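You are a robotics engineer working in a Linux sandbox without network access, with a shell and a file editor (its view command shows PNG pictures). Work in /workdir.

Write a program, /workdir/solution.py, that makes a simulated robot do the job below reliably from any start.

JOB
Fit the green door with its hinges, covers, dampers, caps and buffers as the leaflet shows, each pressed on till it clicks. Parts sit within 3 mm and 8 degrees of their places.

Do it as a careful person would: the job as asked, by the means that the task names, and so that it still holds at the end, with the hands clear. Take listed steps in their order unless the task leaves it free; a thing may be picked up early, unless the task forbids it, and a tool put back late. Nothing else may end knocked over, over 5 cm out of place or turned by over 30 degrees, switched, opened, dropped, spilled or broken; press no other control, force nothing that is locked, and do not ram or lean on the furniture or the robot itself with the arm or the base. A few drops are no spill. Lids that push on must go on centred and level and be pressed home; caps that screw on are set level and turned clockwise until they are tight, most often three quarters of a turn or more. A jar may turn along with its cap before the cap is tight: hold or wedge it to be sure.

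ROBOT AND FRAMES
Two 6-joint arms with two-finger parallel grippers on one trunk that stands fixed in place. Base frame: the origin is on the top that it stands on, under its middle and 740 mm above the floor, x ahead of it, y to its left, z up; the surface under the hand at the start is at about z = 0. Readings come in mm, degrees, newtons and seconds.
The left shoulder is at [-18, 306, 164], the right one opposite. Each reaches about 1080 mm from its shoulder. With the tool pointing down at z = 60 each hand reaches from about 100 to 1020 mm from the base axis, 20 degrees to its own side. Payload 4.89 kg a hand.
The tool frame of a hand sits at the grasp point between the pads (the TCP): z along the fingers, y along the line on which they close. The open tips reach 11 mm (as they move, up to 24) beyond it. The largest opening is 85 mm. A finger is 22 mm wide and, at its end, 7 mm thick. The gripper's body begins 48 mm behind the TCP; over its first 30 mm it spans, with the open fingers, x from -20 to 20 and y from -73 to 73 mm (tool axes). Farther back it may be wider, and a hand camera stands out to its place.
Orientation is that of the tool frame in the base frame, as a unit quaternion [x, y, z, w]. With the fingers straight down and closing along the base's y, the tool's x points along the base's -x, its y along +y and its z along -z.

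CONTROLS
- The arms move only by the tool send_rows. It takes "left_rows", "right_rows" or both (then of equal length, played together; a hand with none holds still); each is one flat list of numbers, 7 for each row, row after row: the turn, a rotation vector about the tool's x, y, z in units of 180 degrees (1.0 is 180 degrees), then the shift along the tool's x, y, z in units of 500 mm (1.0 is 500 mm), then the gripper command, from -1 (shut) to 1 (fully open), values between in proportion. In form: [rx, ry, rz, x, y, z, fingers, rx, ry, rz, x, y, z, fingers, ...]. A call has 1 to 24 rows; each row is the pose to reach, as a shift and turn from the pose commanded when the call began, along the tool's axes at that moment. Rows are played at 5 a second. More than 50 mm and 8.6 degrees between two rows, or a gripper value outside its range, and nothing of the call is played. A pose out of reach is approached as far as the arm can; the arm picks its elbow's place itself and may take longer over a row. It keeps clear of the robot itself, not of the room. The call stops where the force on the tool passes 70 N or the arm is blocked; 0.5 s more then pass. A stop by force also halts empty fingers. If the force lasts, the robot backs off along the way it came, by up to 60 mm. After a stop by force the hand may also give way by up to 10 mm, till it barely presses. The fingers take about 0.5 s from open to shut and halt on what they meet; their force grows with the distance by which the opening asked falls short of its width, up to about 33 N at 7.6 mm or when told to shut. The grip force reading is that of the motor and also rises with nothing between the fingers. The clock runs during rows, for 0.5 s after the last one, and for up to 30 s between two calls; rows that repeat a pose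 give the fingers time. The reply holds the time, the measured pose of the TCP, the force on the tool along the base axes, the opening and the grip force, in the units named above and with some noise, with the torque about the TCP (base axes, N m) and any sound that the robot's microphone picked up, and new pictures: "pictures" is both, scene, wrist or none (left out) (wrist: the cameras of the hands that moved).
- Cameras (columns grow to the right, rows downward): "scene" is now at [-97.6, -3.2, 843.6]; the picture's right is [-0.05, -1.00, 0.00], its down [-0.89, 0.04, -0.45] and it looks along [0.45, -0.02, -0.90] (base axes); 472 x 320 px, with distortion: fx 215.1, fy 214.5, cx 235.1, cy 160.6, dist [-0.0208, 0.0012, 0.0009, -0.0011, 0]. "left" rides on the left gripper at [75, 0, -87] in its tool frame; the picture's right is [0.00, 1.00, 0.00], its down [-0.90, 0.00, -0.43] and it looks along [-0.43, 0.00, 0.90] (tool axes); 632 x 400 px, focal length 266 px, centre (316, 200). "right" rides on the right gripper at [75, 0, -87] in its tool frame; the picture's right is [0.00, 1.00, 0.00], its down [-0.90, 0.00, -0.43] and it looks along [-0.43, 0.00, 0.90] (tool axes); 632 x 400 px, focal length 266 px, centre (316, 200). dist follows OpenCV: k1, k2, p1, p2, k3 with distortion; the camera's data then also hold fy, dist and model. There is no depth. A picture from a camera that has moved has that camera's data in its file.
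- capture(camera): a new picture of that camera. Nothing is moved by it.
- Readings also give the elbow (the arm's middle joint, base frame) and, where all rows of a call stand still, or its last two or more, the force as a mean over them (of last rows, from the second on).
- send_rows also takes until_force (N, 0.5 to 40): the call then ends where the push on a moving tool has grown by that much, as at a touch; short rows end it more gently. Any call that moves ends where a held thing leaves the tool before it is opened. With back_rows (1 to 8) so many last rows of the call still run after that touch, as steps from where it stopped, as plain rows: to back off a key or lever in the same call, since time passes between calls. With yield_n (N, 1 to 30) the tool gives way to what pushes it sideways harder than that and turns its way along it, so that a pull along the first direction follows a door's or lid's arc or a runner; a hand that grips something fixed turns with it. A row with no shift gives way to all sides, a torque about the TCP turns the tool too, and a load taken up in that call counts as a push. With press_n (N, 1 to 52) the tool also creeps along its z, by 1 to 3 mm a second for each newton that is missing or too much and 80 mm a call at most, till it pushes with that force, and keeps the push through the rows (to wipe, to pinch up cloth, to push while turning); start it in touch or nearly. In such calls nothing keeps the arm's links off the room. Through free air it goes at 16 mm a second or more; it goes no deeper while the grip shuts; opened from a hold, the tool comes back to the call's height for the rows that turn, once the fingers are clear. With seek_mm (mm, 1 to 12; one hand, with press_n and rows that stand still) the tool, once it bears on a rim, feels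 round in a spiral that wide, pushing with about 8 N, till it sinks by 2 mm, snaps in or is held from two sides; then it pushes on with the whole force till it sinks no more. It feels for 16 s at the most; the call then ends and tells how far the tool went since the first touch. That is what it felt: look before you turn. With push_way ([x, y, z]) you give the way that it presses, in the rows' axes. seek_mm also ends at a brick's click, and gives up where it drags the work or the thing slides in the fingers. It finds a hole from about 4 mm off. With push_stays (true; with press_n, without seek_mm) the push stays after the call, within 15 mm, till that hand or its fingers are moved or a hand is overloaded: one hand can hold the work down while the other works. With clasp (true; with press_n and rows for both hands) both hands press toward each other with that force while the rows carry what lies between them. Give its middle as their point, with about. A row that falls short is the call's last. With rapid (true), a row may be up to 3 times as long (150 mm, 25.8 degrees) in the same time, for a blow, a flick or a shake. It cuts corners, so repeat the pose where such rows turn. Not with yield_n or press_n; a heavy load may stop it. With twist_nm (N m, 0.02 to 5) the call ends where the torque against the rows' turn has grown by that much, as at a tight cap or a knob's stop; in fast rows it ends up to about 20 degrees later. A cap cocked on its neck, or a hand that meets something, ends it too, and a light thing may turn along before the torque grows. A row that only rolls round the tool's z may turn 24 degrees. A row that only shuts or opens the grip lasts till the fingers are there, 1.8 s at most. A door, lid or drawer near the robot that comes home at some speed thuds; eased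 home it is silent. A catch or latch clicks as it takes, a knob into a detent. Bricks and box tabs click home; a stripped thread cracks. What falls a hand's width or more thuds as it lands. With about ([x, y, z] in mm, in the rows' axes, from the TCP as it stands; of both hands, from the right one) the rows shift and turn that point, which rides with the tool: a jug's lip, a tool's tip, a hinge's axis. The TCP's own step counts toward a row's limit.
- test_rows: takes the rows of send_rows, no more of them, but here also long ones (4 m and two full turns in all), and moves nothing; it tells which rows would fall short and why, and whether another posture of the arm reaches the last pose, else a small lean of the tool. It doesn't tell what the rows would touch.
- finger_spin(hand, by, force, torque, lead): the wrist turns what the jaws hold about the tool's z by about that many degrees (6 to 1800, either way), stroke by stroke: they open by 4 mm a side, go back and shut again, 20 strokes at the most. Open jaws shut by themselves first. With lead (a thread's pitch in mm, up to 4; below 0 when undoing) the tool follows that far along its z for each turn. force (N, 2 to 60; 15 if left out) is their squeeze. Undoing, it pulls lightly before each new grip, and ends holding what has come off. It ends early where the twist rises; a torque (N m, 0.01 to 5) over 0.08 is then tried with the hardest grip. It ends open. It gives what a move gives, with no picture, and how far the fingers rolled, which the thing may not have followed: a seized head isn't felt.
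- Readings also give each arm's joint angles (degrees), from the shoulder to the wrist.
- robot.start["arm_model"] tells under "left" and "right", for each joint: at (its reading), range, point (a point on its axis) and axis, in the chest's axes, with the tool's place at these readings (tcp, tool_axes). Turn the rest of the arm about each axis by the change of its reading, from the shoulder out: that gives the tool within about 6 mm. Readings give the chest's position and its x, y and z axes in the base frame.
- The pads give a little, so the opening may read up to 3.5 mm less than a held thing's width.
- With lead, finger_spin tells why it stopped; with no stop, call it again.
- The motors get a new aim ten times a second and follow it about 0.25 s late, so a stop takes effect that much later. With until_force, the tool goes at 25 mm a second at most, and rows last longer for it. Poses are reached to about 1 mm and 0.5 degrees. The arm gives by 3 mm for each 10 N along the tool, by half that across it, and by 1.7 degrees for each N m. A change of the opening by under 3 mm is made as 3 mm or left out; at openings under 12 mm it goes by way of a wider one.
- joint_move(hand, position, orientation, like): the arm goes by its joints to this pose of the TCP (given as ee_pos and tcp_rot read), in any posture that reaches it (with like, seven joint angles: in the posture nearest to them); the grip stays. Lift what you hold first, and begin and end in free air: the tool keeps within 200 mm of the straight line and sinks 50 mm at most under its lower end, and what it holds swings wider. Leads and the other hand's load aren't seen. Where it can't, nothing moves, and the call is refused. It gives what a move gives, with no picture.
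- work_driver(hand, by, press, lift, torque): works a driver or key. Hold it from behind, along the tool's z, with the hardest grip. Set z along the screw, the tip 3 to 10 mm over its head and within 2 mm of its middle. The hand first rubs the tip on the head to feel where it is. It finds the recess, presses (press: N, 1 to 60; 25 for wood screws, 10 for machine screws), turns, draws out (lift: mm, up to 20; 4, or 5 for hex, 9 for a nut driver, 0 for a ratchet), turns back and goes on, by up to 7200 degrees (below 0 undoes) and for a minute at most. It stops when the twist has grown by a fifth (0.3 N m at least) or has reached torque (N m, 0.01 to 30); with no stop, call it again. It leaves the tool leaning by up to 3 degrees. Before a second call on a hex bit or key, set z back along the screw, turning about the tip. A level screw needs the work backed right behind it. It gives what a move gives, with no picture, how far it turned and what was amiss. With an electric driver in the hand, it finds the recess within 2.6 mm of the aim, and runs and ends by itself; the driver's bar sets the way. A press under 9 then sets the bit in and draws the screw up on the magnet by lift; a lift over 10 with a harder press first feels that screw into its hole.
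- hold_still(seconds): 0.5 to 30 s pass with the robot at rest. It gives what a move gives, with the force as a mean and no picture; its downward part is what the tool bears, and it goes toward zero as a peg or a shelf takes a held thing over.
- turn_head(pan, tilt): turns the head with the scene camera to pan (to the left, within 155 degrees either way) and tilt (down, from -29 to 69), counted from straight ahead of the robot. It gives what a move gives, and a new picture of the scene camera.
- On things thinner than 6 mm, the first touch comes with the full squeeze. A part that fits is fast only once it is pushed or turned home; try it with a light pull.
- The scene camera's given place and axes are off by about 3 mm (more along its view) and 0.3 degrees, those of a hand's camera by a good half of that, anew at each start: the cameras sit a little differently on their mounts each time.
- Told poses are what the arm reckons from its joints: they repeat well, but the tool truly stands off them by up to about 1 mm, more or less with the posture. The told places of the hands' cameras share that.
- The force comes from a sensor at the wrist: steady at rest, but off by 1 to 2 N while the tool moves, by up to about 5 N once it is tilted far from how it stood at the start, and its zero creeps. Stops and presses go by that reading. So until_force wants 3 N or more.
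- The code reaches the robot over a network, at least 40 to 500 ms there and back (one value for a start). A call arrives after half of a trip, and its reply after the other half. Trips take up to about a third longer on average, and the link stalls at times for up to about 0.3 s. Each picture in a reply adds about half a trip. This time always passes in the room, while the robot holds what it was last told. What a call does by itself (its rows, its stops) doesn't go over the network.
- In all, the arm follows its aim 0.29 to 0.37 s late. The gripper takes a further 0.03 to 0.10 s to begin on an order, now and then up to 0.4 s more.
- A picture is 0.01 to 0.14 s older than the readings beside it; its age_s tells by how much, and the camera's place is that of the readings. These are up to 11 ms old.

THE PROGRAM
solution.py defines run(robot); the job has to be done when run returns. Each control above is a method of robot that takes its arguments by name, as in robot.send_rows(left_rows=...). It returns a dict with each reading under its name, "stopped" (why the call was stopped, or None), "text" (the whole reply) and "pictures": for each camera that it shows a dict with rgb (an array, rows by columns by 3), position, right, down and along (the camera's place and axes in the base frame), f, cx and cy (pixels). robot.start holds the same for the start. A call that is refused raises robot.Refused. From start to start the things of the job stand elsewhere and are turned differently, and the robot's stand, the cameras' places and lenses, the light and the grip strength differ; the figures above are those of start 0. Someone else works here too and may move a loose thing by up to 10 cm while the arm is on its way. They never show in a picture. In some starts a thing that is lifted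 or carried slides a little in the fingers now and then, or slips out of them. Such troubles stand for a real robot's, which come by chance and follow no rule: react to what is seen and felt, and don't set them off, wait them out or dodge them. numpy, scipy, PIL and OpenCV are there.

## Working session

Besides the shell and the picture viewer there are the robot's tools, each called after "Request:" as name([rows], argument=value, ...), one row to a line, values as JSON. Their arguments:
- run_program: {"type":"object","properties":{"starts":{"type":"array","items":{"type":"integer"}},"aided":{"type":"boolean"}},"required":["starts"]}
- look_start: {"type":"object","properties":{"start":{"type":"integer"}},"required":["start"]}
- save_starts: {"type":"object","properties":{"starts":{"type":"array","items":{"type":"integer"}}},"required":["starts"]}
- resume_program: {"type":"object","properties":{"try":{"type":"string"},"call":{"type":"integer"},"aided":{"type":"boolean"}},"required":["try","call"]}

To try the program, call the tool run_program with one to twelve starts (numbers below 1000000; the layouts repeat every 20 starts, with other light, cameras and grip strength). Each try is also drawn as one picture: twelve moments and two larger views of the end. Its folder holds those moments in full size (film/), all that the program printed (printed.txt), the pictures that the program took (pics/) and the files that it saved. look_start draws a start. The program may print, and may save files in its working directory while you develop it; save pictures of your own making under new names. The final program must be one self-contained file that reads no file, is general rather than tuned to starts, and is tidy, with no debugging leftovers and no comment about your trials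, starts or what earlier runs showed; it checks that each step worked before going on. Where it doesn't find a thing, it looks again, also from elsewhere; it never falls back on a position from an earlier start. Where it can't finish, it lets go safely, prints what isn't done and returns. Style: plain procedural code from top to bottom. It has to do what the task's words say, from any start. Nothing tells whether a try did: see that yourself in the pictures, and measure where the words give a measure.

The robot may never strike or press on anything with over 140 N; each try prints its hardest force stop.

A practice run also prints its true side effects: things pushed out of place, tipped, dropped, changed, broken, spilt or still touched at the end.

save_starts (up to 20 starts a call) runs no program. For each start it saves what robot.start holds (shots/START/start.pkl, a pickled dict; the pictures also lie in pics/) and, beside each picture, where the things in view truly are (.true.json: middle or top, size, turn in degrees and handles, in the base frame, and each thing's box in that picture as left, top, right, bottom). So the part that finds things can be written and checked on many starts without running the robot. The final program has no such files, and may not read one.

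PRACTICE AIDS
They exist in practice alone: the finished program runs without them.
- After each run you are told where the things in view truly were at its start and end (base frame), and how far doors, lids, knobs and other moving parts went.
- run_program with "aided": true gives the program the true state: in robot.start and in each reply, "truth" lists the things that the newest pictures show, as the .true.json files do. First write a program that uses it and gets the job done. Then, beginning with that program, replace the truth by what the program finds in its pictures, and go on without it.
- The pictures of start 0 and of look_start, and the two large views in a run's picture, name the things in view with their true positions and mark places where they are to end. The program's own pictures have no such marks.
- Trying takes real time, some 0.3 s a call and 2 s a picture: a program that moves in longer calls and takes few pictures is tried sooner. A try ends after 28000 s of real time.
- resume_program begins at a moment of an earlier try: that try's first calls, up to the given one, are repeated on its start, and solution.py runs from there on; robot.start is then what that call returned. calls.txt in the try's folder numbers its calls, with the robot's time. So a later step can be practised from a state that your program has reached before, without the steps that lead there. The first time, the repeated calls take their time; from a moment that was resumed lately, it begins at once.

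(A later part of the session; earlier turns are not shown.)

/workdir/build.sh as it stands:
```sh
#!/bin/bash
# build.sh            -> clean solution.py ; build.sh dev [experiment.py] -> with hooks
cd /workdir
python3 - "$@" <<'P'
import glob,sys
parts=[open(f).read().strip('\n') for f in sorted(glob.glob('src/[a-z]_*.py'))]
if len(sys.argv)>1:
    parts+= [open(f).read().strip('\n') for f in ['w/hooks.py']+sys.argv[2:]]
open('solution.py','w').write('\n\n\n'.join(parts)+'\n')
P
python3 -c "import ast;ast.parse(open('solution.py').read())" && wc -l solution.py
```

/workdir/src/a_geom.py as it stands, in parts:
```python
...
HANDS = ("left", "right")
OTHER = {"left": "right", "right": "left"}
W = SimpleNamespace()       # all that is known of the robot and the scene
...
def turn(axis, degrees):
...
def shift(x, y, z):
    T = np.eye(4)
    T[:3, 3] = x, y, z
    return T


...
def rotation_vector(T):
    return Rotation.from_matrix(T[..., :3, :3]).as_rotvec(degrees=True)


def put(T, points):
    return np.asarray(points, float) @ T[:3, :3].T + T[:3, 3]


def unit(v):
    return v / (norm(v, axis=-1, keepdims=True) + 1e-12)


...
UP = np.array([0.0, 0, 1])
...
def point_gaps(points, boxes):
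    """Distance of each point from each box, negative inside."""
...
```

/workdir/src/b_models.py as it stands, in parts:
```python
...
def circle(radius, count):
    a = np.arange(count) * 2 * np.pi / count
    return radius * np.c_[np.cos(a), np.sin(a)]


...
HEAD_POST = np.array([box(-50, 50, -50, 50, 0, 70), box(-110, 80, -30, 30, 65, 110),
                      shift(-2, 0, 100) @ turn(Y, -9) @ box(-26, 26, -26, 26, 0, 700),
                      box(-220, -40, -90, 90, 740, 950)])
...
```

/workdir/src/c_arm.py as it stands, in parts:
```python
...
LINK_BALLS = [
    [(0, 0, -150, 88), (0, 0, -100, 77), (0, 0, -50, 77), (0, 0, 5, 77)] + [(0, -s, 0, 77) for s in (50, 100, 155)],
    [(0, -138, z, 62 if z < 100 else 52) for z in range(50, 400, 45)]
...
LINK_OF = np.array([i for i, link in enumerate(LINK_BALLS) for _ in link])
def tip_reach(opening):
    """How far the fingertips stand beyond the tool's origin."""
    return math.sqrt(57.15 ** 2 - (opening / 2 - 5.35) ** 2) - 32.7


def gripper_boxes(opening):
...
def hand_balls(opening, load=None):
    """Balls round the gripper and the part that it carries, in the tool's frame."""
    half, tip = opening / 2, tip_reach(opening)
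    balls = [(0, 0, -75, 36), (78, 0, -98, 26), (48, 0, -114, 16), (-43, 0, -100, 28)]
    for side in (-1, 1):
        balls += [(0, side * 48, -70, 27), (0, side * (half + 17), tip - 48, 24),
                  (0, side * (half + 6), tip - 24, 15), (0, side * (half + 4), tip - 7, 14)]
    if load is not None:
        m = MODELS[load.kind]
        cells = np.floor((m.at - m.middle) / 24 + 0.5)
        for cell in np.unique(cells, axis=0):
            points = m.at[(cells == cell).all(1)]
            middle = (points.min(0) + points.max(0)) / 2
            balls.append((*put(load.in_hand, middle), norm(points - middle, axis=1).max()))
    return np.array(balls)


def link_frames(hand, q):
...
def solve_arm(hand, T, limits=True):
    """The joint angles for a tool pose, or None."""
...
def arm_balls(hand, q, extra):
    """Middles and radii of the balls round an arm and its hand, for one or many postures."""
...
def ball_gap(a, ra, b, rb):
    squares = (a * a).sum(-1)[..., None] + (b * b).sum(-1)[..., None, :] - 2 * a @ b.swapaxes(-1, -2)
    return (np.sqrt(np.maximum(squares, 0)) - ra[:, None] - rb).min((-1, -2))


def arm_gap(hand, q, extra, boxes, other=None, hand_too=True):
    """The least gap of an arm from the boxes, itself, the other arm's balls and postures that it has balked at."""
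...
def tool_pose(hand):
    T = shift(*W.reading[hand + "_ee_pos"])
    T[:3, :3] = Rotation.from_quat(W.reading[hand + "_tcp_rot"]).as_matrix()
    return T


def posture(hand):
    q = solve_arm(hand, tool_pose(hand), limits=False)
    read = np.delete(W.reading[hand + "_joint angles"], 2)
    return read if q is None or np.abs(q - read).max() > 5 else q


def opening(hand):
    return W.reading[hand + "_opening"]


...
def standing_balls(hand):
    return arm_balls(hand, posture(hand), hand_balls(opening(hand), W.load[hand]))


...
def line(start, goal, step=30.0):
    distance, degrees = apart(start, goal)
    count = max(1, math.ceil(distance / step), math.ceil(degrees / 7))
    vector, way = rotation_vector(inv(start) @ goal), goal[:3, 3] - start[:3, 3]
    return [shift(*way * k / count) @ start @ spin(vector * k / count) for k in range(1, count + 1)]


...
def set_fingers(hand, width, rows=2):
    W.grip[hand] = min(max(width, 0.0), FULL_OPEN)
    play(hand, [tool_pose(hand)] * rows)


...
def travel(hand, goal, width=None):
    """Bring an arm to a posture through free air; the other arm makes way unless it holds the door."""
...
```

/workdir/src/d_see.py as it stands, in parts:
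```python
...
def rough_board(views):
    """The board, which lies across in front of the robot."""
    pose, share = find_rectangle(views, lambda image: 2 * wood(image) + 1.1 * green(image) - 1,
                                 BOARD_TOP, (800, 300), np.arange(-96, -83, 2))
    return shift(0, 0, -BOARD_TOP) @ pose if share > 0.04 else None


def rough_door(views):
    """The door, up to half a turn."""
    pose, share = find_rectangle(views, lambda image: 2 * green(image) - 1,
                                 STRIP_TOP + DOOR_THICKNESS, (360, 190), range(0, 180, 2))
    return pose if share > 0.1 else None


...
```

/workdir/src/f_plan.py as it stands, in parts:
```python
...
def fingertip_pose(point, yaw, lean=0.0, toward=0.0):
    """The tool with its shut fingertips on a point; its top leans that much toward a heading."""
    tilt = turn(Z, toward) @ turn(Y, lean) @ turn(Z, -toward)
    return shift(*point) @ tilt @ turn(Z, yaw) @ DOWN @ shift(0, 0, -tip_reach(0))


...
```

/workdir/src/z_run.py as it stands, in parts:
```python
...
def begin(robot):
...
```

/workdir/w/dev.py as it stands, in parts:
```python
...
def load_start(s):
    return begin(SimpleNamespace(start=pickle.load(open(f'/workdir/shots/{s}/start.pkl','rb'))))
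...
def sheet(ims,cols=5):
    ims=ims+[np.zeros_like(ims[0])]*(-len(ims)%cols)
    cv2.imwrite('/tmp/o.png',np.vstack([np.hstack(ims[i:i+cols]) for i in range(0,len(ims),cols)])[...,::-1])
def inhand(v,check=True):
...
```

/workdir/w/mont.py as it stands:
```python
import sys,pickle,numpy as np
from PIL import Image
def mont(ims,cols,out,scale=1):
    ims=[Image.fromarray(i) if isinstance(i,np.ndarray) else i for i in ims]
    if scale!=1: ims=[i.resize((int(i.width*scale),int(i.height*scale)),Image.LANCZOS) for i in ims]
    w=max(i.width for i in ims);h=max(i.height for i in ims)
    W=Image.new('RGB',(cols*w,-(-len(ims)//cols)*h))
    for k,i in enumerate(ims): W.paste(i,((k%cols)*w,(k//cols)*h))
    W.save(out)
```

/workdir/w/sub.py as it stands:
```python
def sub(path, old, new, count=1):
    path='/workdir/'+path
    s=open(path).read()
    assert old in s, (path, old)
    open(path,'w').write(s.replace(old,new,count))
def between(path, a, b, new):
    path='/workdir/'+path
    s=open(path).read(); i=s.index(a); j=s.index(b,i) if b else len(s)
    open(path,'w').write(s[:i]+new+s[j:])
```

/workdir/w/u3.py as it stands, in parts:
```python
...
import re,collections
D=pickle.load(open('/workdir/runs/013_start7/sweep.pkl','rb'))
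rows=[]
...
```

```bash
cd /workdir && cat > w/x5.py <<'E'
import re
def try_poses(hand, poses):
    back, rows = inv(tool_pose(hand)), []
    for T in poses:
        step = back @ T
        rows += [*rotation_vector(step) / 180, *step[:3, 3] / 500, W.grip[hand] / 42.5 - 1]
    return W.robot.test_rows(**{hand + "_rows": [float(v) for v in rows]})["text"]
def sweep(hand, n, base, out, tag, zs=(15, 130)):
    R = W.random; q0 = posture(hand); done = 0; t0 = time.time()
    extra, other = hand_balls(opening(hand)), standing_balls(OTHER[hand])
    centre = W.shoulder[base] * (1, 1, 0); side = 1 if base == "left" else -1
    while done < n and time.time() - t0 < 2.5 * n:
        bearing = -side * R.uniform(-45, 100)
        outw = put(turn(Z, bearing), (1, 0, 0))
        toward = bearing + R.uniform(-100, 100)
        T = fingertip_pose(centre + UP * R.uniform(*zs), R.uniform(0, 360), R.uniform(0, 72), toward)
        poses = [shift(*outw * r) @ T for r in np.arange(330, 50, -5.)]
        qs = [solve_arm(hand, P) for P in poses]
        keep = [k for k, q in enumerate(qs) if q is not None]
        if len(keep) < 20: continue
        ks = [k for j, k in enumerate(keep) if k - keep[0] == j]
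        qq = np.array([qs[k] for k in ks])
        if len(qq) < 20 or np.abs(np.diff(qq, axis=0)).max() > 10: continue
        gaps = arm_gap(hand, qq, extra, HEAD_POST, other)
        if gaps.min() > 12 or gaps[0] < 30: continue
        first = max(0, np.argmax(gaps < 34) - 1)
        qq = qq[first:first + 19]
        lead = q0 + np.outer(np.arange(1, 25) / 24, qq[0] - q0)
        if len(qq) < 8 or arm_gap(hand, lead, extra, HEAD_POST, other).min() < 24: continue
        rows = np.vstack([q0 + np.outer(np.arange(1, 6) / 6, qq[0] - q0), qq])
        try: text = try_poses(hand, link_frames(hand, rows)[-1])
        except Exception as e: continue
        out.append((tag, hand, rows, posture(OTHER[hand]), opening(OTHER[hand]), opening(hand), text)); done += 1
    print(tag, done, round(time.time() - t0))
    pickle.dump(out, open("sweep.pkl", "wb"))
def experiment(robot):
    views = begin(robot); out = []
    W.board, W.door = rough_board(views), rough_door(views)
    hand = "right" if W.board[Y, 3] > 40 else "left"; other = OTHER[hand]
    travel(other, np.array([10., -25, 120, 95, 90, 0]))
    travel(hand, np.array([10., -10, 115, 105, 90, 0]))
    for width in 0, 36, 85:
        set_fingers(hand, width, 4)
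        sweep(hand, 200, hand, out, "own")
    set_fingers(hand, 36, 4)
    sweep(hand, 100, hand, out, "ownhigh", (130, 300))
    for rest in [35., -15, 60, 45, 90, 0], [70., -15, 60, 45, 90, 0], [135., -15, 60, 45, 90, 0]:
        try:
            travel(other, np.array(rest))
            travel(hand, np.array([50., 10, 100, 110, 90, -30]))
        except Setback as e:
            print(rest, e); continue
        sweep(hand, 120, other, out, "other")
E
./build.sh dev w/x5.py
```

```text
2536 solution.py
```

Request:
run_program(starts=[8,10], aided=true)

```text
start 8: the program ran to its end; ended at 373 s after 1072 calls; force stops 0; side effects: none; picture: runs/020_start8/film.png
truly, at the start (base frame, mm): green cupboard door middle [280.0, 90.0, 25.0], turned -90.0 degrees; cup hinge middle [296.0, 338.0, 22.0], turned -156.0 degrees; cup hinge middle [416.0, -283.0, 26.0], turned 86.0 degrees; cup cover middle [224.0, 477.0, 12.0], turned 94.0 degrees; cup cover middle [295.0, -166.0, 13.0], turned 105.0 degrees; hinge damper middle [281.0, 467.0, 20.0], turned 139.0 degrees; hinge damper middle [146.0, -253.0, 20.0], turned 105.0 degrees; arm cap middle [173.0, 390.0, 15.0], turned -51.0 degrees; arm cap middle [238.0, -263.0, 15.0], turned -148.0 degrees; leaflet middle [575.0, 90.0, 133.0], turned -90.0 degrees; leaflet middle [509.0, -750.0, 133.0], turned -90.0 degrees; pad plate middle [345.0, -625.0, 5.0], turned -90.0 degrees; hinge parts board middle [315.0, 90.0, 13.0], turned -90.0 degrees
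truly, at the end (base frame, mm): green cupboard door middle [280.0, 90.0, 25.0], turned -90.0 degrees; cup hinge middle [296.0, 338.0, 22.0], turned -156.0 degrees; cup hinge middle [416.0, -283.0, 26.0], turned 86.0 degrees; cup cover middle [224.0, 477.0, 12.0], turned 94.0 degrees; cup cover middle [295.0, -166.0, 13.0], turned 105.0 degrees; hinge damper middle [281.0, 467.0, 20.0], turned 139.0 degrees; hinge damper middle [146.0, -253.0, 20.0], turned 105.0 degrees; arm cap middle [173.0, 390.0, 15.0], turned -51.0 degrees; arm cap middle [238.0, -263.0, 15.0], turned -148.0 degrees; door buffer middle [158.0, 209.0, 9.0], turned 168.0 degrees; hinge parts board middle [315.0, 90.0, 13.0], turned -90.0 degrees; leaflet middle [575.0, 90.0, 133.0], turned -90.0 degrees
own 200 199
own 200 188
own 200 199
ownhigh 100 82
other 120 101
other 120 99
other 120 99
dev: sim 333.8 real 1003 cpu 11 views 0

start 10: the program ran to its end; ended at 277 s after 1072 calls; force stops 0; side effects: none; picture: runs/020_start10/film.png
truly, at the start (base frame, mm): green cupboard door middle [248.0, -1.0, 22.0], turned 175.0 degrees; cup hinge middle [257.0, 307.0, 24.0], turned 12.0 degrees; cup hinge middle [403.0, -268.0, 32.0], turned -90.0 degrees; cup cover middle [246.0, 376.0, 13.0], turned 139.0 degrees; cup cover middle [198.0, -353.0, 13.0], turned 44.0 degrees; hinge damper middle [384.0, 408.0, 12.0], turned -106.0 degrees; hinge damper middle [284.0, -296.0, 20.0], turned -138.0 degrees; arm cap middle [456.0, 357.0, 15.0], turned -112.0 degrees; arm cap middle [280.0, -358.0, 15.0], turned -105.0 degrees; door buffer middle [422.0, -348.0, 16.0], turned 136.0 degrees; leaflet middle [575.0, -10.0, 133.0], turned -90.0 degrees; hinge parts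 board middle [315.0, -10.0, 13.0], turned -90.0 degrees; cracked rubber mount middle [243.0, -655.0, 28.0], turned -90.0 degrees; cracked rubber mount middle [198.0, -655.0, 28.0], turned -90.0 degrees; new rubber mount middle [243.0, -695.0, 28.0], turned -90.0 degrees; new rubber mount middle [198.0, -695.0, 28.0], turned -90.0 degrees
truly, at the end (base frame, mm): green cupboard door middle [248.0, -1.0, 22.0], turned 175.0 degrees; cup hinge middle [257.0, 307.0, 24.0], turned 12.0 degrees; cup hinge middle [403.0, -268.0, 32.0], turned -90.0 degrees; cup cover middle [246.0, 376.0, 13.0], turned 139.0 degrees; cup cover middle [198.0, -353.0, 13.0], turned 44.0 degrees; hinge damper middle [384.0, 408.0, 12.0], turned -106.0 degrees; hinge damper middle [284.0, -296.0, 20.0], turned -138.0 degrees; arm cap middle [456.0, 357.0, 15.0], turned -112.0 degrees; arm cap middle [280.0, -358.0, 15.0], turned -105.0 degrees; door buffer middle [166.0, 292.0, 16.0], turned 175.0 degrees; door buffer middle [422.0, -348.0, 16.0], turned 136.0 degrees; hinge parts board middle [315.0, -10.0, 13.0], turned -90.0 degrees; leaflet middle [575.0, -10.0, 133.0], turned -90.0 degrees
own 200 171
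own 200 170
own 200 183
ownhigh 100 81
other 120 87
other 120 91
other 120 88
dev: sim 248.9 real 904 cpu 11 views 0
```

```bash
cd /workdir && cat > w/c3.py <<'E'
exec(open('/workdir/w/dev.py').read())
import re,collections
load_start(0)
data=[]   # tag, hand, q boundary, q other, opening, q ok, reason
cnt=collections.Counter()
for run in '020_start8','020_start10':
    for tag,hand,rows,qo,oo,o,text in pickle.load(open(f'runs/{run}/sweep.pkl','rb')):
        m=re.findall(r"row (\d+): ([^;]*); short by ([\d.]+) mm",text)
        if not m: cnt[tag,'ok' if 'every' in text else text[:60]]+=1; data.append((tag,hand,None,qo,o,rows[-1],None)) if 'every' in text else None; continue
        k,why,short=int(m[0][0])-1,m[0][1],float(m[0][2])
        cnt[tag,why,'lead' if k<6 else 'in']+=1
        if k>=6 and 'meet' in why:
            data.append((tag,hand,(rows[k-1]+rows[k])/2,qo,o,rows[k-1],short))
if __name__=='__main__' and sys.argv[0].endswith('c3.py'):
    for k in sorted(cnt): print(k,cnt[k])
    print(collections.Counter(d[6] for d in data))
    res=collections.defaultdict(list)
    link=np.r_[LINK_OF,np.full(12,5)]
    mask=((link[:,None]>=3)&(link[None]<=1))|((link[:,None]==5)&(link[None]==2))
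    for tag,hand,q,qo,o,qok,short in data:
        if q is None: continue
        m,r=arm_balls(hand,q,hand_balls(o)); m2,r2=arm_balls(OTHER[hand],qo,hand_balls(85))
        D=norm(m[:,None]-m2[None],axis=2)-r[:,None]-r2[None]
        S=norm(m[:,None]-m[None],axis=2)-r[:,None]-r[None]; S[~mask]=999
        P=point_gaps(m,HEAD_POST)-r[:,None]; P[link==0]=999
        g,t,(i,j)=min((A.min(),t,np.unravel_index(A.argmin(),A.shape)) for A,t in ((D,'O'),(S,'S'),(P,'P')))
        i=int(i); i=i-4 if i>=50 else i
        res[t,i,int(j) if j<4 or j>6 else 5].append((g,hand))
    for k in sorted(res):
        if len(res[k])>=6:
            print(k,len(res[k]),[np.percentile([g for g,h in res[k] if h==hand] or [0],(5,50,95)).round() for hand in HANDS])
E
python3 w/c3.py
```

```text
('other', 'joint 6 at its end (1 is at the shoulder)', 'lead') 13
('other', 'ok') 53
('other', 'the arm would meet the other arm', 'in') 392
('other', "the arm would meet the robot's body", 'in') 262
('own', 'joint 6 at its end (1 is at the shoulder)', 'lead') 42
('own', 'ok') 42
('own', "the arm would meet the robot's body", 'in') 1055
('own', "the arm would meet the robot's body", 'lead') 61
('ownhigh', 'joint 6 at its end (1 is at the shoulder)', 'lead') 6
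('ownhigh', 'ok') 20
('ownhigh', "the arm would meet the robot's body", 'in') 167
('ownhigh', "the arm would meet the robot's body", 'lead') 7
Counter({6.0: 457, 4.0: 457, 7.0: 344, 3.0: 250, 5.0: 247, 8.0: 121, None: 115})
('O', 43, 3) 82 [array([-16.,  -6.,   1.]), array([-17.,  -6.,   3.])]
('O', 43, 5) 22 [array([-15.,  -3.,   8.]), array([-11.,   1.,   7.])]
('O', 45, 3) 41 [array([-16.,  -9.,  12.]), array([-15.,  -6.,  13.])]
('O', 45, 5) 13 [array([-8., -8., -3.]), array([-16., -10.,  -0.])]
('O', 46, 2) 30 [array([-9., -2.,  8.]), array([-6.,  2., 11.])]
('O', 46, 3) 74 [array([-14.,  -6.,   3.]), array([-15.,  -7.,   4.])]
('O', 46, 5) 18 [array([-4., -1.,  1.]), array([-13.,  -4.,   5.])]
('O', 47, 1) 6 [array([ 7., 15., 16.]), array([ 9., 11., 13.])]
('O', 47, 2) 38 [array([-12.,  -4.,  14.]), array([-15.,  -4.,  16.])]
('O', 47, 3) 56 [array([-14.,  -8.,   0.]), array([-12.,  -7.,  -2.])]
('O', 47, 5) 8 [array([-9., -5.,  2.]), array([-14.,  -6.,   2.])]
('O', 49, 0) 85 [array([ 1., 11., 21.]), array([ 3., 12., 20.])]
('O', 49, 1) 43 [array([ 6., 13., 20.]), array([-9., 13., 23.])]
('O', 49, 2) 110 [array([-14.,  -6.,   9.]), array([-15.,  -6.,   6.])]
('O', 49, 3) 8 [array([-2.,  0.,  1.]), array([-3.,  2.,  4.])]
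('P', 16, 2) 7 [array([-8., -5., -2.]), array([-8., -7., -4.])]
('P', 17, 2) 8 [array([-24., -13.,  -5.]), array([-28., -27., -19.])]
('P', 18, 2) 34 [array([-20.,  -3.,   5.]), array([-28., -11.,  -1.])]
('S', 43, 5) 175 [array([-12.,  -3.,   6.]), array([-11.,  -4.,   4.])]
('S', 45, 5) 26 [array([-9.,  1.,  5.]), array([-6., -1.,  5.])]
('S', 46, 5) 186 [array([-13.,  -3.,   7.]), array([-15.,  -1.,   5.])]
('S', 47, 3) 20 [array([-5., -2.,  1.]), array([-6., -3.,  2.])]
('S', 47, 5) 261 [array([-16.,  -3.,   6.]), array([-15.,  -3.,   7.])]
('S', 49, 0) 90 [array([-3.,  9., 18.]), array([-7.,  9., 16.])]
('S', 49, 1) 61 [array([ 3., 14., 22.]), array([ 6., 15., 23.])]
('S', 49, 2) 77 [array([-16.,  -5.,   5.]), array([-11.,  -4.,   6.])]
('S', 49, 3) 38 [array([-2.,  2.,  9.]), array([-4.,  3.,  7.])]
('S', 49, 5) 229 [array([-12.,  -1.,   8.]), array([-15.,  -1.,   7.])]
```

```bash
cd /workdir && cat > w/c4.py <<'E'
exec(open('/workdir/w/c3.py').read().split("if __name__")[0])
from scipy.optimize import least_squares
# for each boundary sample: frames of obstacle links (0,1) relative to the tool
rows=[]
for tag,hand,q,qo,o,qok,short in data:
    if q is None: continue
    m,r=arm_balls(hand,q,hand_balls(o)); link=np.r_[LINK_OF,np.full(12,5)]
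    P=point_gaps(m,HEAD_POST)-r[:,None]; P[link==0]=999
    F=link_frames(hand,q); G=link_frames(OTHER[hand],qo) if tag=='other' else F
    m2,r2=(arm_balls(OTHER[hand],qo,hand_balls(85)) if tag=='other' else (m,r))
    g=ball_gap(m[link==5],r[link==5],m2[link==0],r2[link==0])
    if g>28 or P.min()<g+5: continue
    rows.append((inv(G[0])@F[-1],o,tag=='other'))
T=np.array([r[0] for r in rows]); O=np.array([r[1] for r in rows]); oth=np.array([r[2] for r in rows])
tip=np.array([tip_reach(min(o,85)) for o in O]); print(len(T))
pickle.dump((T,O,oth,tip),open('/tmp/bd.pkl','wb'))
import matplotlib
E
python3 w/c4.py 2>&1 | tail -1; cat > w/c5.py <<'E'
exec(open('/workdir/w/dev.py').read())
from scipy.optimize import least_squares
T,O,oth,tip=pickle.load(open('/tmp/bd.pkl','rb'))
def seg(p,a,b):
    d=b-a; t=np.clip((p-a)@d/(d@d),0,1); return norm(p-a-t[...,None]*d,axis=-1)
# gripper as dense surface points of my boxes; obstacle as capsules
import functools
@functools.cache
def pts(o):
    B=gripper_boxes(o); g=np.array(list(itertools.product((-1,0,1),repeat=3)),float)
    return g@B[:,:3,:3].swapaxes(1,2)+B[:,None,:3,3]
Pl=np.array([pts(round(o)) for o in O])          # n,15,27,3
Pw=np.einsum('nij,nbkj->nbki',T[:,:3,:3],Pl)+T[:,None,None,:3,3]
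GN=['pad','fin','knu','lk','lk2']*2+['palm','body','back','cam','brk']
d0=seg(Pw,np.array([0,0,-200.]),np.array([0,0,20.])).min(2); d1=seg(Pw,np.array([0,-38.,0]),np.array([0,-158.,0])).min(2)
d=np.minimum(d0,d1); b=d.argmin(1)
for name in dict.fromkeys(GN):
    for w,nm in (d0.min(1)<d1.min(1),'sh'),(d0.min(1)>=d1.min(1),'u1'):
        s=np.array([GN[k]==name for k in b])&w
        if s.sum()>5: print(name,nm,s.sum(),[np.percentile(d.min(1)[s&(abs(O-o)<5)],(5,50,95)).round() for o in (0,36,85) if (s&(abs(O-o)<5)).sum()>3])
im=np.full((700,900,3),255,np.uint8)
for n in range(len(T)):
    if GN[b[n]] in('pad','fin'):
        P=Pw[n,b[n]]; 
        if d0.min(1)[n]<d1.min(1)[n]:
            p=P[seg(P,np.array([0,0,-200.]),np.array([0,0,20.])).argmin()]; cv2.circle(im,(int(norm(p[:2])*3),int(100-p[2]*3)),2,(255,0,0) if oth[n] else (0,0,255),-1)
        else:
            p=P[seg(P,np.array([0,-38.,0]),np.array([0,-158.,0])).argmin()]; cv2.circle(im,(int(400-p[1]*2),int(100+norm(p[::2])*3)),2,(0,150,0),-1)
for k in range(0,900,60): cv2.line(im,(k,0),(k,700),(220,220,220)); cv2.line(im,(0,100+k),(900,100+k),(220,220,220))
cv2.imwrite('/tmp/o.png',im)
E
python3 w/c5.py
```

```text
ModuleNotFoundError: No module named 'matplotlib'
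pad sh 435 [array([ 70.,  89., 100.]), array([ 67.,  83., 101.]), array([ 65.,  89., 102.])]
pad u1 181 [array([64., 77., 85.]), array([66., 79., 87.]), array([62., 77., 86.])]
fin sh 61 [array([70., 87., 98.]), array([ 68.,  83., 102.]), array([72., 78., 96.])]
fin u1 56 [array([63., 75., 85.]), array([64., 79., 84.]), array([64., 79., 85.])]
knu sh 115 [array([67., 75., 96.]), array([74., 77., 92.])]
knu u1 206 [array([64., 77., 84.]), array([64., 77., 85.]), array([61., 76., 85.])]
lk sh 106 [array([67., 75., 89.])]
lk u1 230 [array([68., 80., 87.]), array([67., 82., 87.]), array([67., 80., 87.])]
lk2 u1 7 [array([69., 74., 84.])]
back sh 51 [array([59., 75., 92.])]
back u1 49 [array([71., 78., 84.]), array([69., 76., 82.]), array([77., 79., 83.])]
cam sh 98 [array([53., 68., 87.])]
cam u1 209 [array([62., 74., 85.]), array([62., 73., 83.]), array([65., 74., 81.])]
```

View /tmp/o.png

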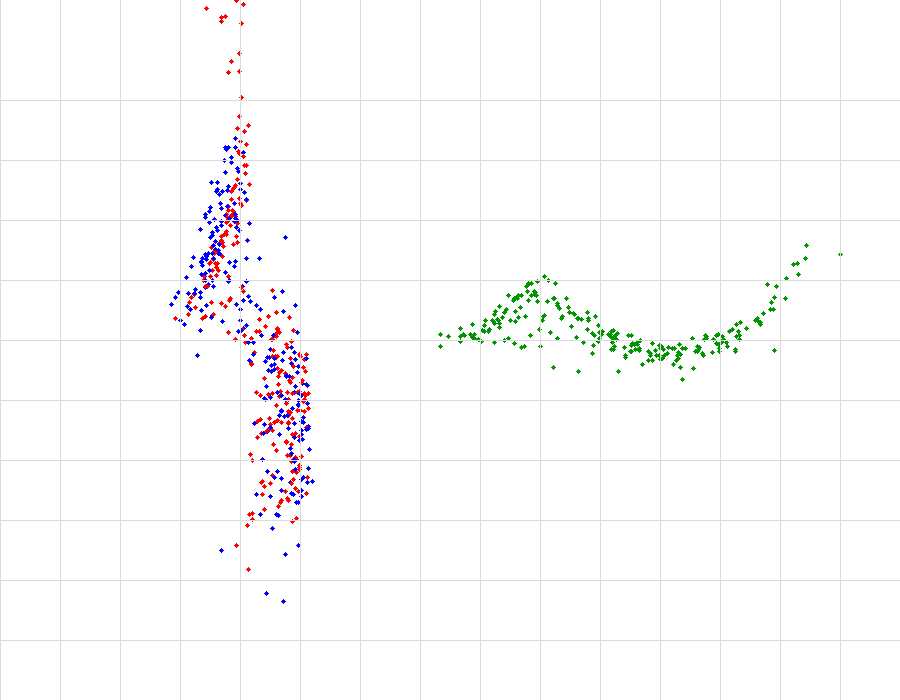

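```bash
cd /workdir && cat > w/c6.py <<'E'
exec(open('/workdir/w/c3.py').read().split("if __name__")[0])
from scipy.optimize import least_squares
S=[]
for tag,hand,q,qo,o,qok,short in data:
    if q is None: continue
    m,r=arm_balls(hand,q,hand_balls(o)); link=np.r_[LINK_OF,np.full(12,5)]
    P=point_gaps(m,HEAD_POST)-r[:,None]; P[link==0]=999
    F=link_frames(hand,q); G=link_frames(OTHER[hand],qo) if tag=='other' else F
    m2,r2=(arm_balls(OTHER[hand],qo,hand_balls(85)) if tag=='other' else (m,r))
    g=ball_gap(m[link==5],r[link==5],m2[link==0],r2[link==0])
    if g>28 or P.min()<g+5: continue
    S.append((inv(G[0])@F[-1],o,np.degrees(np.arctan2(*(F[-1][:2,3]-G[0][:2,3])[::-1]))*(1 if G[0][1,3]>0 else -1)))
T=np.array([s[0] for s in S]); O=np.array([s[1] for s in S]).clip(0,85); bear=np.array([s[2] for s in S])
half=O/2; tip=np.array([tip_reach(o) for o in O]); n=len(T)
# obstacle spheres (y,z,r); hand spheres
obs0=[(0,-150,88),(0,-100,77),(0,-5,70),(-70,0,60),(-135,0,76)]
fix0=[(0,-75,36),(78,-98,26),(-43,-100,28),(0,-125,40)]
fin0=[(48,0,-70,27),(17,1,-48,24),(6,1,-24,15),(4,1,-7,14)]
x0=np.r_[np.ravel(obs0),np.ravel(fix0),np.ravel([(a,z,r) for a,f,z,r in fin0]),0.3,0.3]
def gaps(x,T=T,half=half,tip=tip):
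    n=len(T); ob=x[:15].reshape(-1,3); fx=x[15:27].reshape(-1,3); fn=x[27:39].reshape(-1,3)
    c=[np.broadcast_to((a,0,z),(n,3)) for a,z,r in fx]; r=list(fx[:,2])
    for k,(a,z,rr) in enumerate(fn):
        for s in(-1,1):
            c.append(np.c_[np.zeros(n),s*(a+half*(x[39] if k==0 else 1)),z+tip*(x[40] if k==0 else 1)]); r.append(rr)
    c=np.stack(c,1); c=np.einsum('nij,nkj->nki',T[:,:3,:3],c)+T[:,None,:3,3]
    oc=np.c_[np.zeros(5),ob[:,0]*(0,0,0,1,1),ob[:,1]]
    return norm(c[:,:,None]-oc,axis=3)-np.array(r)[:,None]-ob[:,2]
res=least_squares(lambda x:np.r_[gaps(x).min((1,2)),0.15*(x-x0)],x0,loss='soft_l1',f_scale=3)
x=res.x; D=gaps(x); g=D.min((1,2)); print(np.percentile(g,(1,5,25,50,75,95,99)).round(1))
print(x[:15].reshape(-1,3).round(),x[15:27].reshape(-1,3).round(),x[27:39].reshape(-1,3).round(),x[39:])
j=D.min(1).argmin(1); i=D.min(2).argmin(1)
for k in range(5): print('obs',k,(j==k).sum(),np.percentile(g[j==k] if (j==k).any() else [0],(5,50,95)).round(1))
for k in range(12): print('hand',k,(i==k).sum(),np.percentile(g[i==k] if (i==k).any() else [0],(5,50,95)).round(1),end='; ')
s=j<2
for b in range(-120,60,20): 
    t=s&(bear>=b)&(bear<b+20)
    if t.any(): print('\nbear',b,t.sum(),np.percentile(g[t],(10,50,90)).round(),end='')
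E
python3 w/c6.py
```

```text
[-13.1  -7.   -1.9   0.    2.1   5.9   9.9]
[[   0. -132.   94.]
 [   0. -103.   75.]
 [   0.  -21.   73.]
 [ -16.   14.   75.]
 [-134.   -2.   79.]] [[   0.  -75.   36.]
 [  73. -102.   29.]
 [ -18. -101.   47.]
 [  -0. -125.   40.]] [[ 40. -88.  30.]
 [ 17. -55.  24.]
 [ -2. -27.   7.]
 [  0. -10.  20.]] [0.19 0.73]
obs 0 509 [-12.5   0.1   8.7]
obs 1 0 [0. 0. 0.]
obs 2 312 [-5.8 -0.   4.9]
obs 3 289 [-3.3 -0.1  4. ]
obs 4 698 [-3.8  0.   3.6]
hand 0 0 [0. 0. 0.]; hand 1 251 [-3.9  0.1  3.8]; hand 2 79 [-4.4  0.2  4.6]; hand 3 0 [0. 0. 0.]; hand 4 128 [-3.7  0.3  3.5]; hand 5 137 [-3.7 -0.1  3.7]; hand 6 145 [-4.3 -0.3  4.6]; hand 7 137 [-4.6  0.4  4. ]; hand 8 0 [0. 0. 0.]; hand 9 0 [0. 0. 0.]; hand 10 468 [-9.3  0.1  6.7]; hand 11 463 [-9.6 -0.1  7.9]; 
bear -80 55 [-6.  2.  8.]
bear -60 105 [-8.  3.  9.]
bear -40 122 [-11.  -1.   5.]
bear -20 91 [-9. -2.  5.]
bear 0 73 [-7.  2.  6.]
bear 20 58 [-10.  -2.   4.]
bear 40 5 [-7. -2.  7.]
```

```bash
cd /workdir && cat > w/c7.py <<'E'
exec(open('/workdir/w/c6.py').read().split("# obstacle spheres")[0])
def hand(x,n):
    fx=x[0:9].reshape(-1,3); fn=x[9:21].reshape(-1,3)
    c=[np.broadcast_to((a,0,z),(n,3)) for a,z,r in fx]; r=list(fx[:,2])
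    for k,(a,z,rr) in enumerate(fn):
        for s in(-1,1):
            c.append(np.c_[np.zeros(n),s*(a+half*(x[21] if k==0 else 1)),z+tip*(x[22] if k==0 else 1)]); r.append(rr)
    return np.einsum('nij,nkj->nki',T[:,:3,:3],np.stack(c,1))+T[:,None,:3,3],np.array(r)
def gaps(x):
    c,r=hand(x,n); o=x[23:]
    rad=norm(c[...,:2],axis=2)
    def cyl(a,R,h):  # radial a-R, axial h
        return np.hypot(np.maximum(a-R,0),np.maximum(h,0))+np.minimum(np.maximum(a-R,h),0)
    base=cyl(rad,o[0]-o[2],c[...,2]-o[1]+o[2])-o[2]
    sh=norm(c-(0,0,0)-np.clip(c[...,2:],o[3],o[4])*UP,axis=2)-o[5]
    u=norm(c-np.clip(c[...,1:2],o[6],o[7])*(0,1,0),axis=2)-o[8]
    mid=norm(c-(0,o[9],0),axis=2)-o[10]
    return np.stack([base,sh,u,mid],2)-r[:,None]
x0=np.r_[73,-102,29,-18,-101,47,0,-125,40, 40,-88,30,17,-55,24,4,-27,16,3,-10,16,.2,.7, 88,-70,10,-20,10,74,-140,-128,78,-60,55]
res=least_squares(lambda x:np.r_[gaps(x).min((1,2)),0.1*(x-x0)],x0,loss='soft_l1',f_scale=3)
x=res.x; D=gaps(x); g=D.min((1,2)); print(np.percentile(g,(1,5,25,50,75,95,99)).round(1))
print(x[:9].round(),x[9:21].round(),x[21:23],x[23:].round())
j=D.min(1).argmin(1); i=D.min(2).argmin(1)
for k in range(4): print('obs',k,(j==k).sum(),np.percentile(g[j==k] if (j==k).any() else [0],(5,50,95)).round(1))
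for k in range(11): print('hand',k,(i==k).sum(),np.percentile(g[i==k] if (i==k).any() else [0],(5,50,95)).round(1),end='; ')
c,r=hand(x,n); s=(j==0)&(i>=9)
p=c[np.arange(n),i][s]; print()
for z in range(-160,-40,15):
    t=(p[:,2]>=z)&(p[:,2]<z+15)
    if t.any(): print(z,t.sum(),np.percentile(norm(p[t,:2],axis=1),(5,50,95)).round())
E
python3 w/c7.py
```

```text
[-10.1  -5.6  -2.1   0.    2.    5.4   8.3]
[  74. -102.   25.  -15.  -99.   45.    0. -125.   40.] [  40. -102.   28.   17.  -56.   21.    5.  -20.   16.    0.  -11.   17.] [0.15 1.22] [  95.  -97.  -22.  -25.  -14.   74. -134. -134.   83.  -12.   81.]
obs 0 471 [-9.3  0.2  6. ]
obs 1 191 [-4.9  0.1  4.1]
obs 2 698 [-4.1  0.   3.7]
obs 3 448 [-4.3 -0.1  6.4]
hand 0 242 [-4.1 -0.   5.7]; hand 1 77 [-4.3  0.   3.8]; hand 2 0 [0. 0. 0.]; hand 3 115 [-3.8  0.1  3.9]; hand 4 126 [-4.  -0.1  4. ]; hand 5 172 [-4.3 -0.1  4. ]; hand 6 159 [-4.6  0.2  3.9]; hand 7 36 [-5.3 -0.2  2.8]; hand 8 31 [-2.4  0.2  3.4]; hand 9 437 [-7.7  0.2  6. ]; hand 10 413 [-6.9 -0.1  6. ]; 
-160 11 [ 94. 105. 115.]
-145 41 [ 98. 110. 117.]
-130 64 [103. 112. 118.]
-115 103 [102. 111. 117.]
-100 124 [101. 111. 117.]
-85 80 [ 98. 107. 115.]
```

```bash
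cd /workdir && cat > /tmp/c8.py <<'E'
exec(open('/workdir/w/c3.py').read().split("if __name__")[0])
link=np.r_[LINK_OF,np.full(12,5)]
mask=((link[:,None]>=3)&(link[None]<=1))|((link[:,None]==5)&(link[None]==2))
def info(hand,q,o):
    m,r=arm_balls(hand,q,hand_balls(o)); S=norm(m[:,None]-m[None],axis=2)-r[:,None]-r[None]; S[~mask]=999
    return S
old=pickle.load(open('runs/013_start7/sweep.pkl','rb'))
for tag,qs,ql,ol,orr,text in old:
    m=re.findall(r"row (\d+): ([^;]*)",text)
    if tag=='own' and m and 'meet' in m[0][1]:
        k=int(m[0][0])-1; S=info('right',(qs[k]+qs[k-1])/2,orr); i,j=np.unravel_index(S.argmin(),S.shape)
        if S.min()>10: print('old',((qs[k]+qs[k-1])/2).round(),round(S.min()),i,j)
for tag,hand,q,qo,o,qok,short in data:
    if tag!='other':
        S=info(hand,qok,o); w=S[(link==3)|(link==4)]
        if w.min()<32: print(tag,qok.round(),'wrist',round(w.min()),np.unravel_index(w.argmin(),w.shape)[1],'hand',round(S[link==5].min()),q is None)
print(max(d[5][2] for d in data))
E
python3 /tmp/c8.py | head -40; grep -h "" runs/019_start8/calls.txt | sed -n 456p
```

```text
old [-40. -56. 142.  83.  93. -46.] 14 51 6
old [  7. -39. 159. 121. 131.  66.] 25 32 7
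old [-43. -55. 140.  78.  78. -64.] 10 53 6
old [-42. -54. 143.  99.  88.  20.] 56 43 6
old [  4. -71. 137.  75. 105. -16.] 17 53 5
old [ 26. -21. 149.  98. 116.  96.] 18 49 1
old [  -1.    1.  142.   81.  124. -116.] 13 53 2
old [ -8. -45. 159. 123. 108.  73.] 24 32 7
old [-45. -52. 140. 100.  88.  54.] 88 47 5
old [-40. -40. 159. 121. 101. -98.] 25 32 7
old [  6. -36. 159. 114.  94. -66.] 16 50 6
old [ 17. -43. 159. 116. 135.  99.] 11 46 3
old [  7. -31. 159. 123. 100. -35.] 12 43 4
old [-57. -47. 136.  74.  92. -28.] 12 53 6
own [   5.  -65.  156.  100.  107. -107.] wrist 26 5 hand -12 False
own [  31.  -41.  149.   82.  112. -152.] wrist 27 5 hand -7 False
own [ -44.  -20.  150.   89.  100. -170.] wrist 31 5 hand 1 False
own [ -16.  -47.  152.   91.  107. -137.] wrist 29 5 hand -3 False
own [ -14.  -33.  155.   99.   76. -168.] wrist 27 6 hand -2 False
own [-14. -53. 153.  96.  86.  38.] wrist 32 6 hand -7 False
own [ -83.  -58.  149.   87.   88. -171.] wrist 31 6 hand 1 True
own [-21. -27. 155.  99.  86.  39.] wrist 28 6 hand -11 False
own [ -56.  -32.  156.  101.  104. -164.] wrist 28 5 hand -4 False
own [ 56. -57. 152.  91. 115. 144.] wrist 31 5 hand -7 False
own [  -2.  -59.  154.   97.  103. -129.] wrist 28 5 hand -4 False
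own [   8.  -53.  157.  102.  109. -101.] wrist 25 5 hand -13 False
own [   2.  -46.  151.   90.  104. -147.] wrist 28 5 hand 1 False
own [  16.  -23.  155.  100.   86. -159.] wrist 31 6 hand 1 False
own [ -21.  -56.  154.   97.   97. -136.] wrist 31 5 hand 1 False
own [ -68.  -35.  151.   89.  102. -122.] wrist 28 5 hand -11 False
own [  2. -41. 156. 103.  89.  49.] wrist 29 6 hand -3 False
own [  -8.  -34.  151.   89.  110. -159.] wrist 30 5 hand -5 False
own [  27.  -55.  157.  102.   91. -135.] wrist 25 6 hand -1 False
own [  17.  -42.  153.   95.   92. -137.] wrist 28 6 hand -10 False
own [ -95.  -34.  153.   96.   87. -151.] wrist 31 6 hand 4 False
own [ -58.  -40.  153.   95.  100. -126.] wrist 29 5 hand -17 False
own [ 23. -23. 152.  94.  78. 162.] wrist 30 6 hand -2 False
own [  -4.  -61.  153.   94.  106. -167.] wrist 29 5 hand -3 False
own [ 17. -26. 154.  99.  98. 144.] wrist 30 5 hand 5 False
own [ -24.  -52.  155.  101.   87. -169.] wrist 31 6 hand -1 False
456 878.0 s send_rows
```

```bash
cd /workdir && cat > /tmp/e.py <<'E'
exec(open('/workdir/w/sub.py').read())
sub('src/c_arm.py','''    [(0, 0, -150, 88), (0, 0, -100, 77), (0, 0, -50, 77), (0, 0, 5, 77)] + [(0, -s, 0, 77) for s in (50, 100, 155)],''',
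'''    [(0, 0, -150, 94), (0, 0, -108, 94), (0, 0, -25, 72), (0, 0, 0, 76), (0, -50, 0, 64), (0, -134, 0, 80)],''')
sub('src/c_arm.py','''    balls = [(0, 0, -75, 36), (78, 0, -98, 26), (48, 0, -114, 16), (-43, 0, -100, 28)]
    for side in (-1, 1):
        balls += [(0, side * 48, -70, 27), (0, side * (half + 17), tip - 48, 24),
                  (0, side * (half + 6), tip - 24, 15), (0, side * (half + 4), tip - 7, 14)]''',
'''    balls = [(0, 0, -75, 36), (75, 0, -100, 26), (48, 0, -114, 16), (-28, 0, -100, 34)]
    for side in (-1, 1):
        balls += [(0, side * (41 + half / 7), tip - 99, 28), (0, side * (half + 17), tip - 53, 22),
                  (0, side * (half + 5), tip - 23, 16), (0, side * (half + 1), tip - 11, 17)]''')
E
python3 /tmp/e.py; cat > /tmp/c9.py <<'E'
exec(open('/workdir/w/c3.py').read().split("if __name__")[0])
res=collections.defaultdict(list); link=np.r_[LINK_OF,np.full(12,5)]; n0=len(LINK_OF)
mask=((link[:,None]>=3)&(link[None]<=1))|((link[:,None]==5)&(link[None]==2))
for tag,hand,q,qo,o,qok,short in data:
    if q is None: continue
    m,r=arm_balls(hand,q,hand_balls(o)); m2,r2=arm_balls(OTHER[hand],qo,hand_balls(85))
    D=norm(m[:,None]-m2[None],axis=2)-r[:,None]-r2[None]
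    S=norm(m[:,None]-m[None],axis=2)-r[:,None]-r[None]; S[~mask]=999
    P=point_gaps(m,HEAD_POST)-r[:,None]; P[link==0]=999
    g,t,(i,j)=min((A.min(),t,np.unravel_index(A.argmin(),A.shape)) for A,t in ((D,'O'),(S,'S'),(P,'P')))
    i=int(i)-n0; i=i-4 if i>=8 else i
    res['obs',t=='P',int(j)].append(g); res['hand',t=='P',i].append(g)
for k in sorted(res):
    if len(res[k])>=5: print(k,len(res[k]),np.percentile(res[k],(5,50,85,98)).round())
E
python3 /tmp/c9.py
```

```text
('hand', False, 1) 243 [-9. -0.  3. 11.]
('hand', False, 3) 64 [-5.  2.  6. 10.]
('hand', False, 4) 201 [-6.  2.  5.  8.]
('hand', False, 5) 344 [-7.  1.  4.  8.]
('hand', False, 7) 963 [-15.   0.   5.  10.]
('hand', True, -26) 7 [-8. -7. -3. -2.]
('hand', True, -25) 10 [-27. -16.  -4.  -1.]
('hand', True, -24) 41 [-26.  -5.   0.   6.]
('obs', False, 0) 52 [-14.  -1.   5.   7.]
('obs', False, 1) 640 [-17.  -2.   4.   7.]
('obs', False, 2) 39 [-3.  4.  7.  9.]
('obs', False, 3) 339 [-9.  1.  7. 14.]
('obs', False, 4) 68 [-4.  3. 10. 16.]
('obs', False, 5) 673 [-3.  2.  4.  7.]
('obs', True, 2) 61 [-27.  -8.  -1.   6.]
```

```bash
cd /workdir && cat > /tmp/c10.py <<'E'
exec(open('/workdir/w/c3.py').read().split("if __name__")[0])
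link=np.r_[LINK_OF,np.full(12,5)]; n0=len(LINK_OF); R=[]
for tag,hand,q,qo,o,qok,short in data:
    if q is None: continue
    m,r=arm_balls(hand,q,hand_balls(o)); m2,r2=arm_balls(OTHER[hand],qo,hand_balls(85)) if tag=='other' else (m,r)
    P=point_gaps(m,HEAD_POST)-r[:,None]; P[link==0]=999
    D=norm(m[n0:,None]-m2[None,:6],axis=2)-r[n0:,None]-r2[None,:6]
    i,j=np.unravel_index(D.argmin(),D.shape)
    if j<2 and i in(7,11) and D[:,2:].min()>10 and P.min()>10:
        p=m[n0+i]-m2[0]*(1,1,0); T=link_frames(hand,q)[-1]; u=unit(p*(1,1,0))
        R.append((np.degrees(np.arctan2(p[1],p[0])),p[2],norm(p[:2]),m2[0,1]>0,*(u@T[:3,:3]),o))
R=np.array(R); print(len(R))
im=np.full((420,1200,3),255,np.uint8)
for b,z,rad,left,ux,uy,uz,o in R:
    c=(0,0,255) if left else (255,0,0); y=int(400-(rad-90)*10)
    cv2.circle(im,(int(150+b*1.3),y),2,c,-1); cv2.circle(im,(int(320+z*2),y),2,c,-1); cv2.circle(im,(int(600+abs(ux)*180),y),2,c,-1); cv2.circle(im,(int(800+abs(uy)*180),y),2,c,-1); cv2.circle(im,(int(1000+abs(uz)*180),y),2,c,-1)
for k in 100,110,120: cv2.line(im,(0,400-(k-90)*10),(1200,400-(k-90)*10),(200,200,200))
cv2.imwrite('/tmp/o.png',im)
E
python3 /tmp/c10.py
```

```text
353
```

View /tmp/o.png

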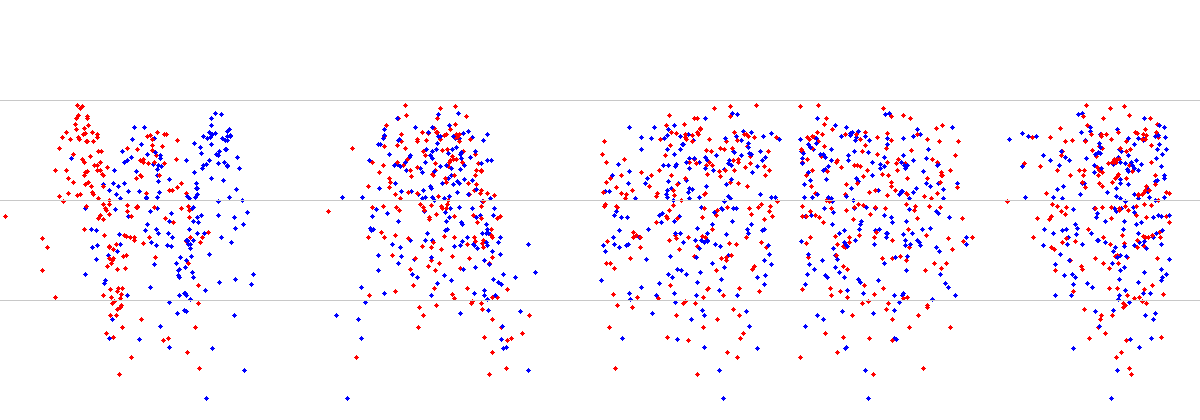

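```bash
cd /workdir && cat > /tmp/c11.py <<'E'
exec(open('/workdir/w/c3.py').read().split("if __name__")[0])
from scipy.optimize import least_squares
link=np.r_[LINK_OF,np.full(12,5)]; n0=len(LINK_OF); C=[];Rr=None; rest=[]
for tag,hand,q,qo,o,qok,short in data:
    if q is None: continue
    m,r=arm_balls(hand,q,hand_balls(o)); m2,r2=arm_balls(OTHER[hand],qo,hand_balls(85)) if tag=='other' else (m,r)
    P=point_gaps(m,HEAD_POST)-r[:,None]; P[link==0]=999
    D=norm(m[n0:,None]-m2[None,:6],axis=2)-r[n0:,None]-r2[None,:6]
    if D[:,:2].min()<12 and P.min()>8:
        c=m[n0:]-m2[0]*(1,1,0); c[:,1]*=np.sign(m2[0,1]); C.append(c); Rr=r[n0:]; rest.append(D[:,2:].min()-2)
C=np.array(C); rest=np.array(rest); print(len(C))
def gaps(x):
    B=x.reshape(-1,4); return norm(C[:,:,None]-B[:,:3],axis=3)-Rr[:,None]-B[:,3]
x0=np.array([(45*np.cos(a),45*np.sin(a),48,55) for a in np.radians([-106,-53,0,53])]).ravel()
x=least_squares(lambda x:np.r_[np.minimum(gaps(x).min((1,2)),rest),0.05*(x-x0)],x0,loss='soft_l1',f_scale=3).x
D=gaps(x); g=np.minimum(D.min((1,2)),rest); print(np.percentile(g,(1,5,25,50,75,95,99)).round(1)); print(x.reshape(-1,4).round())
j=D.min(1).argmin(1); print(np.bincount(j[D.min((1,2))<rest]))
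E
python3 /tmp/c11.py
```

```text
891
[-10.6  -7.5  -2.8  -0.3   2.    4.8   6.2]
[[-23. -21.  48.  75.]
 [ 41. -53.  54.  35.]
 [ 60.   7.  51.  40.]
 [ 31.  55.  61.  36.]]
[  8 259 208  18]
```

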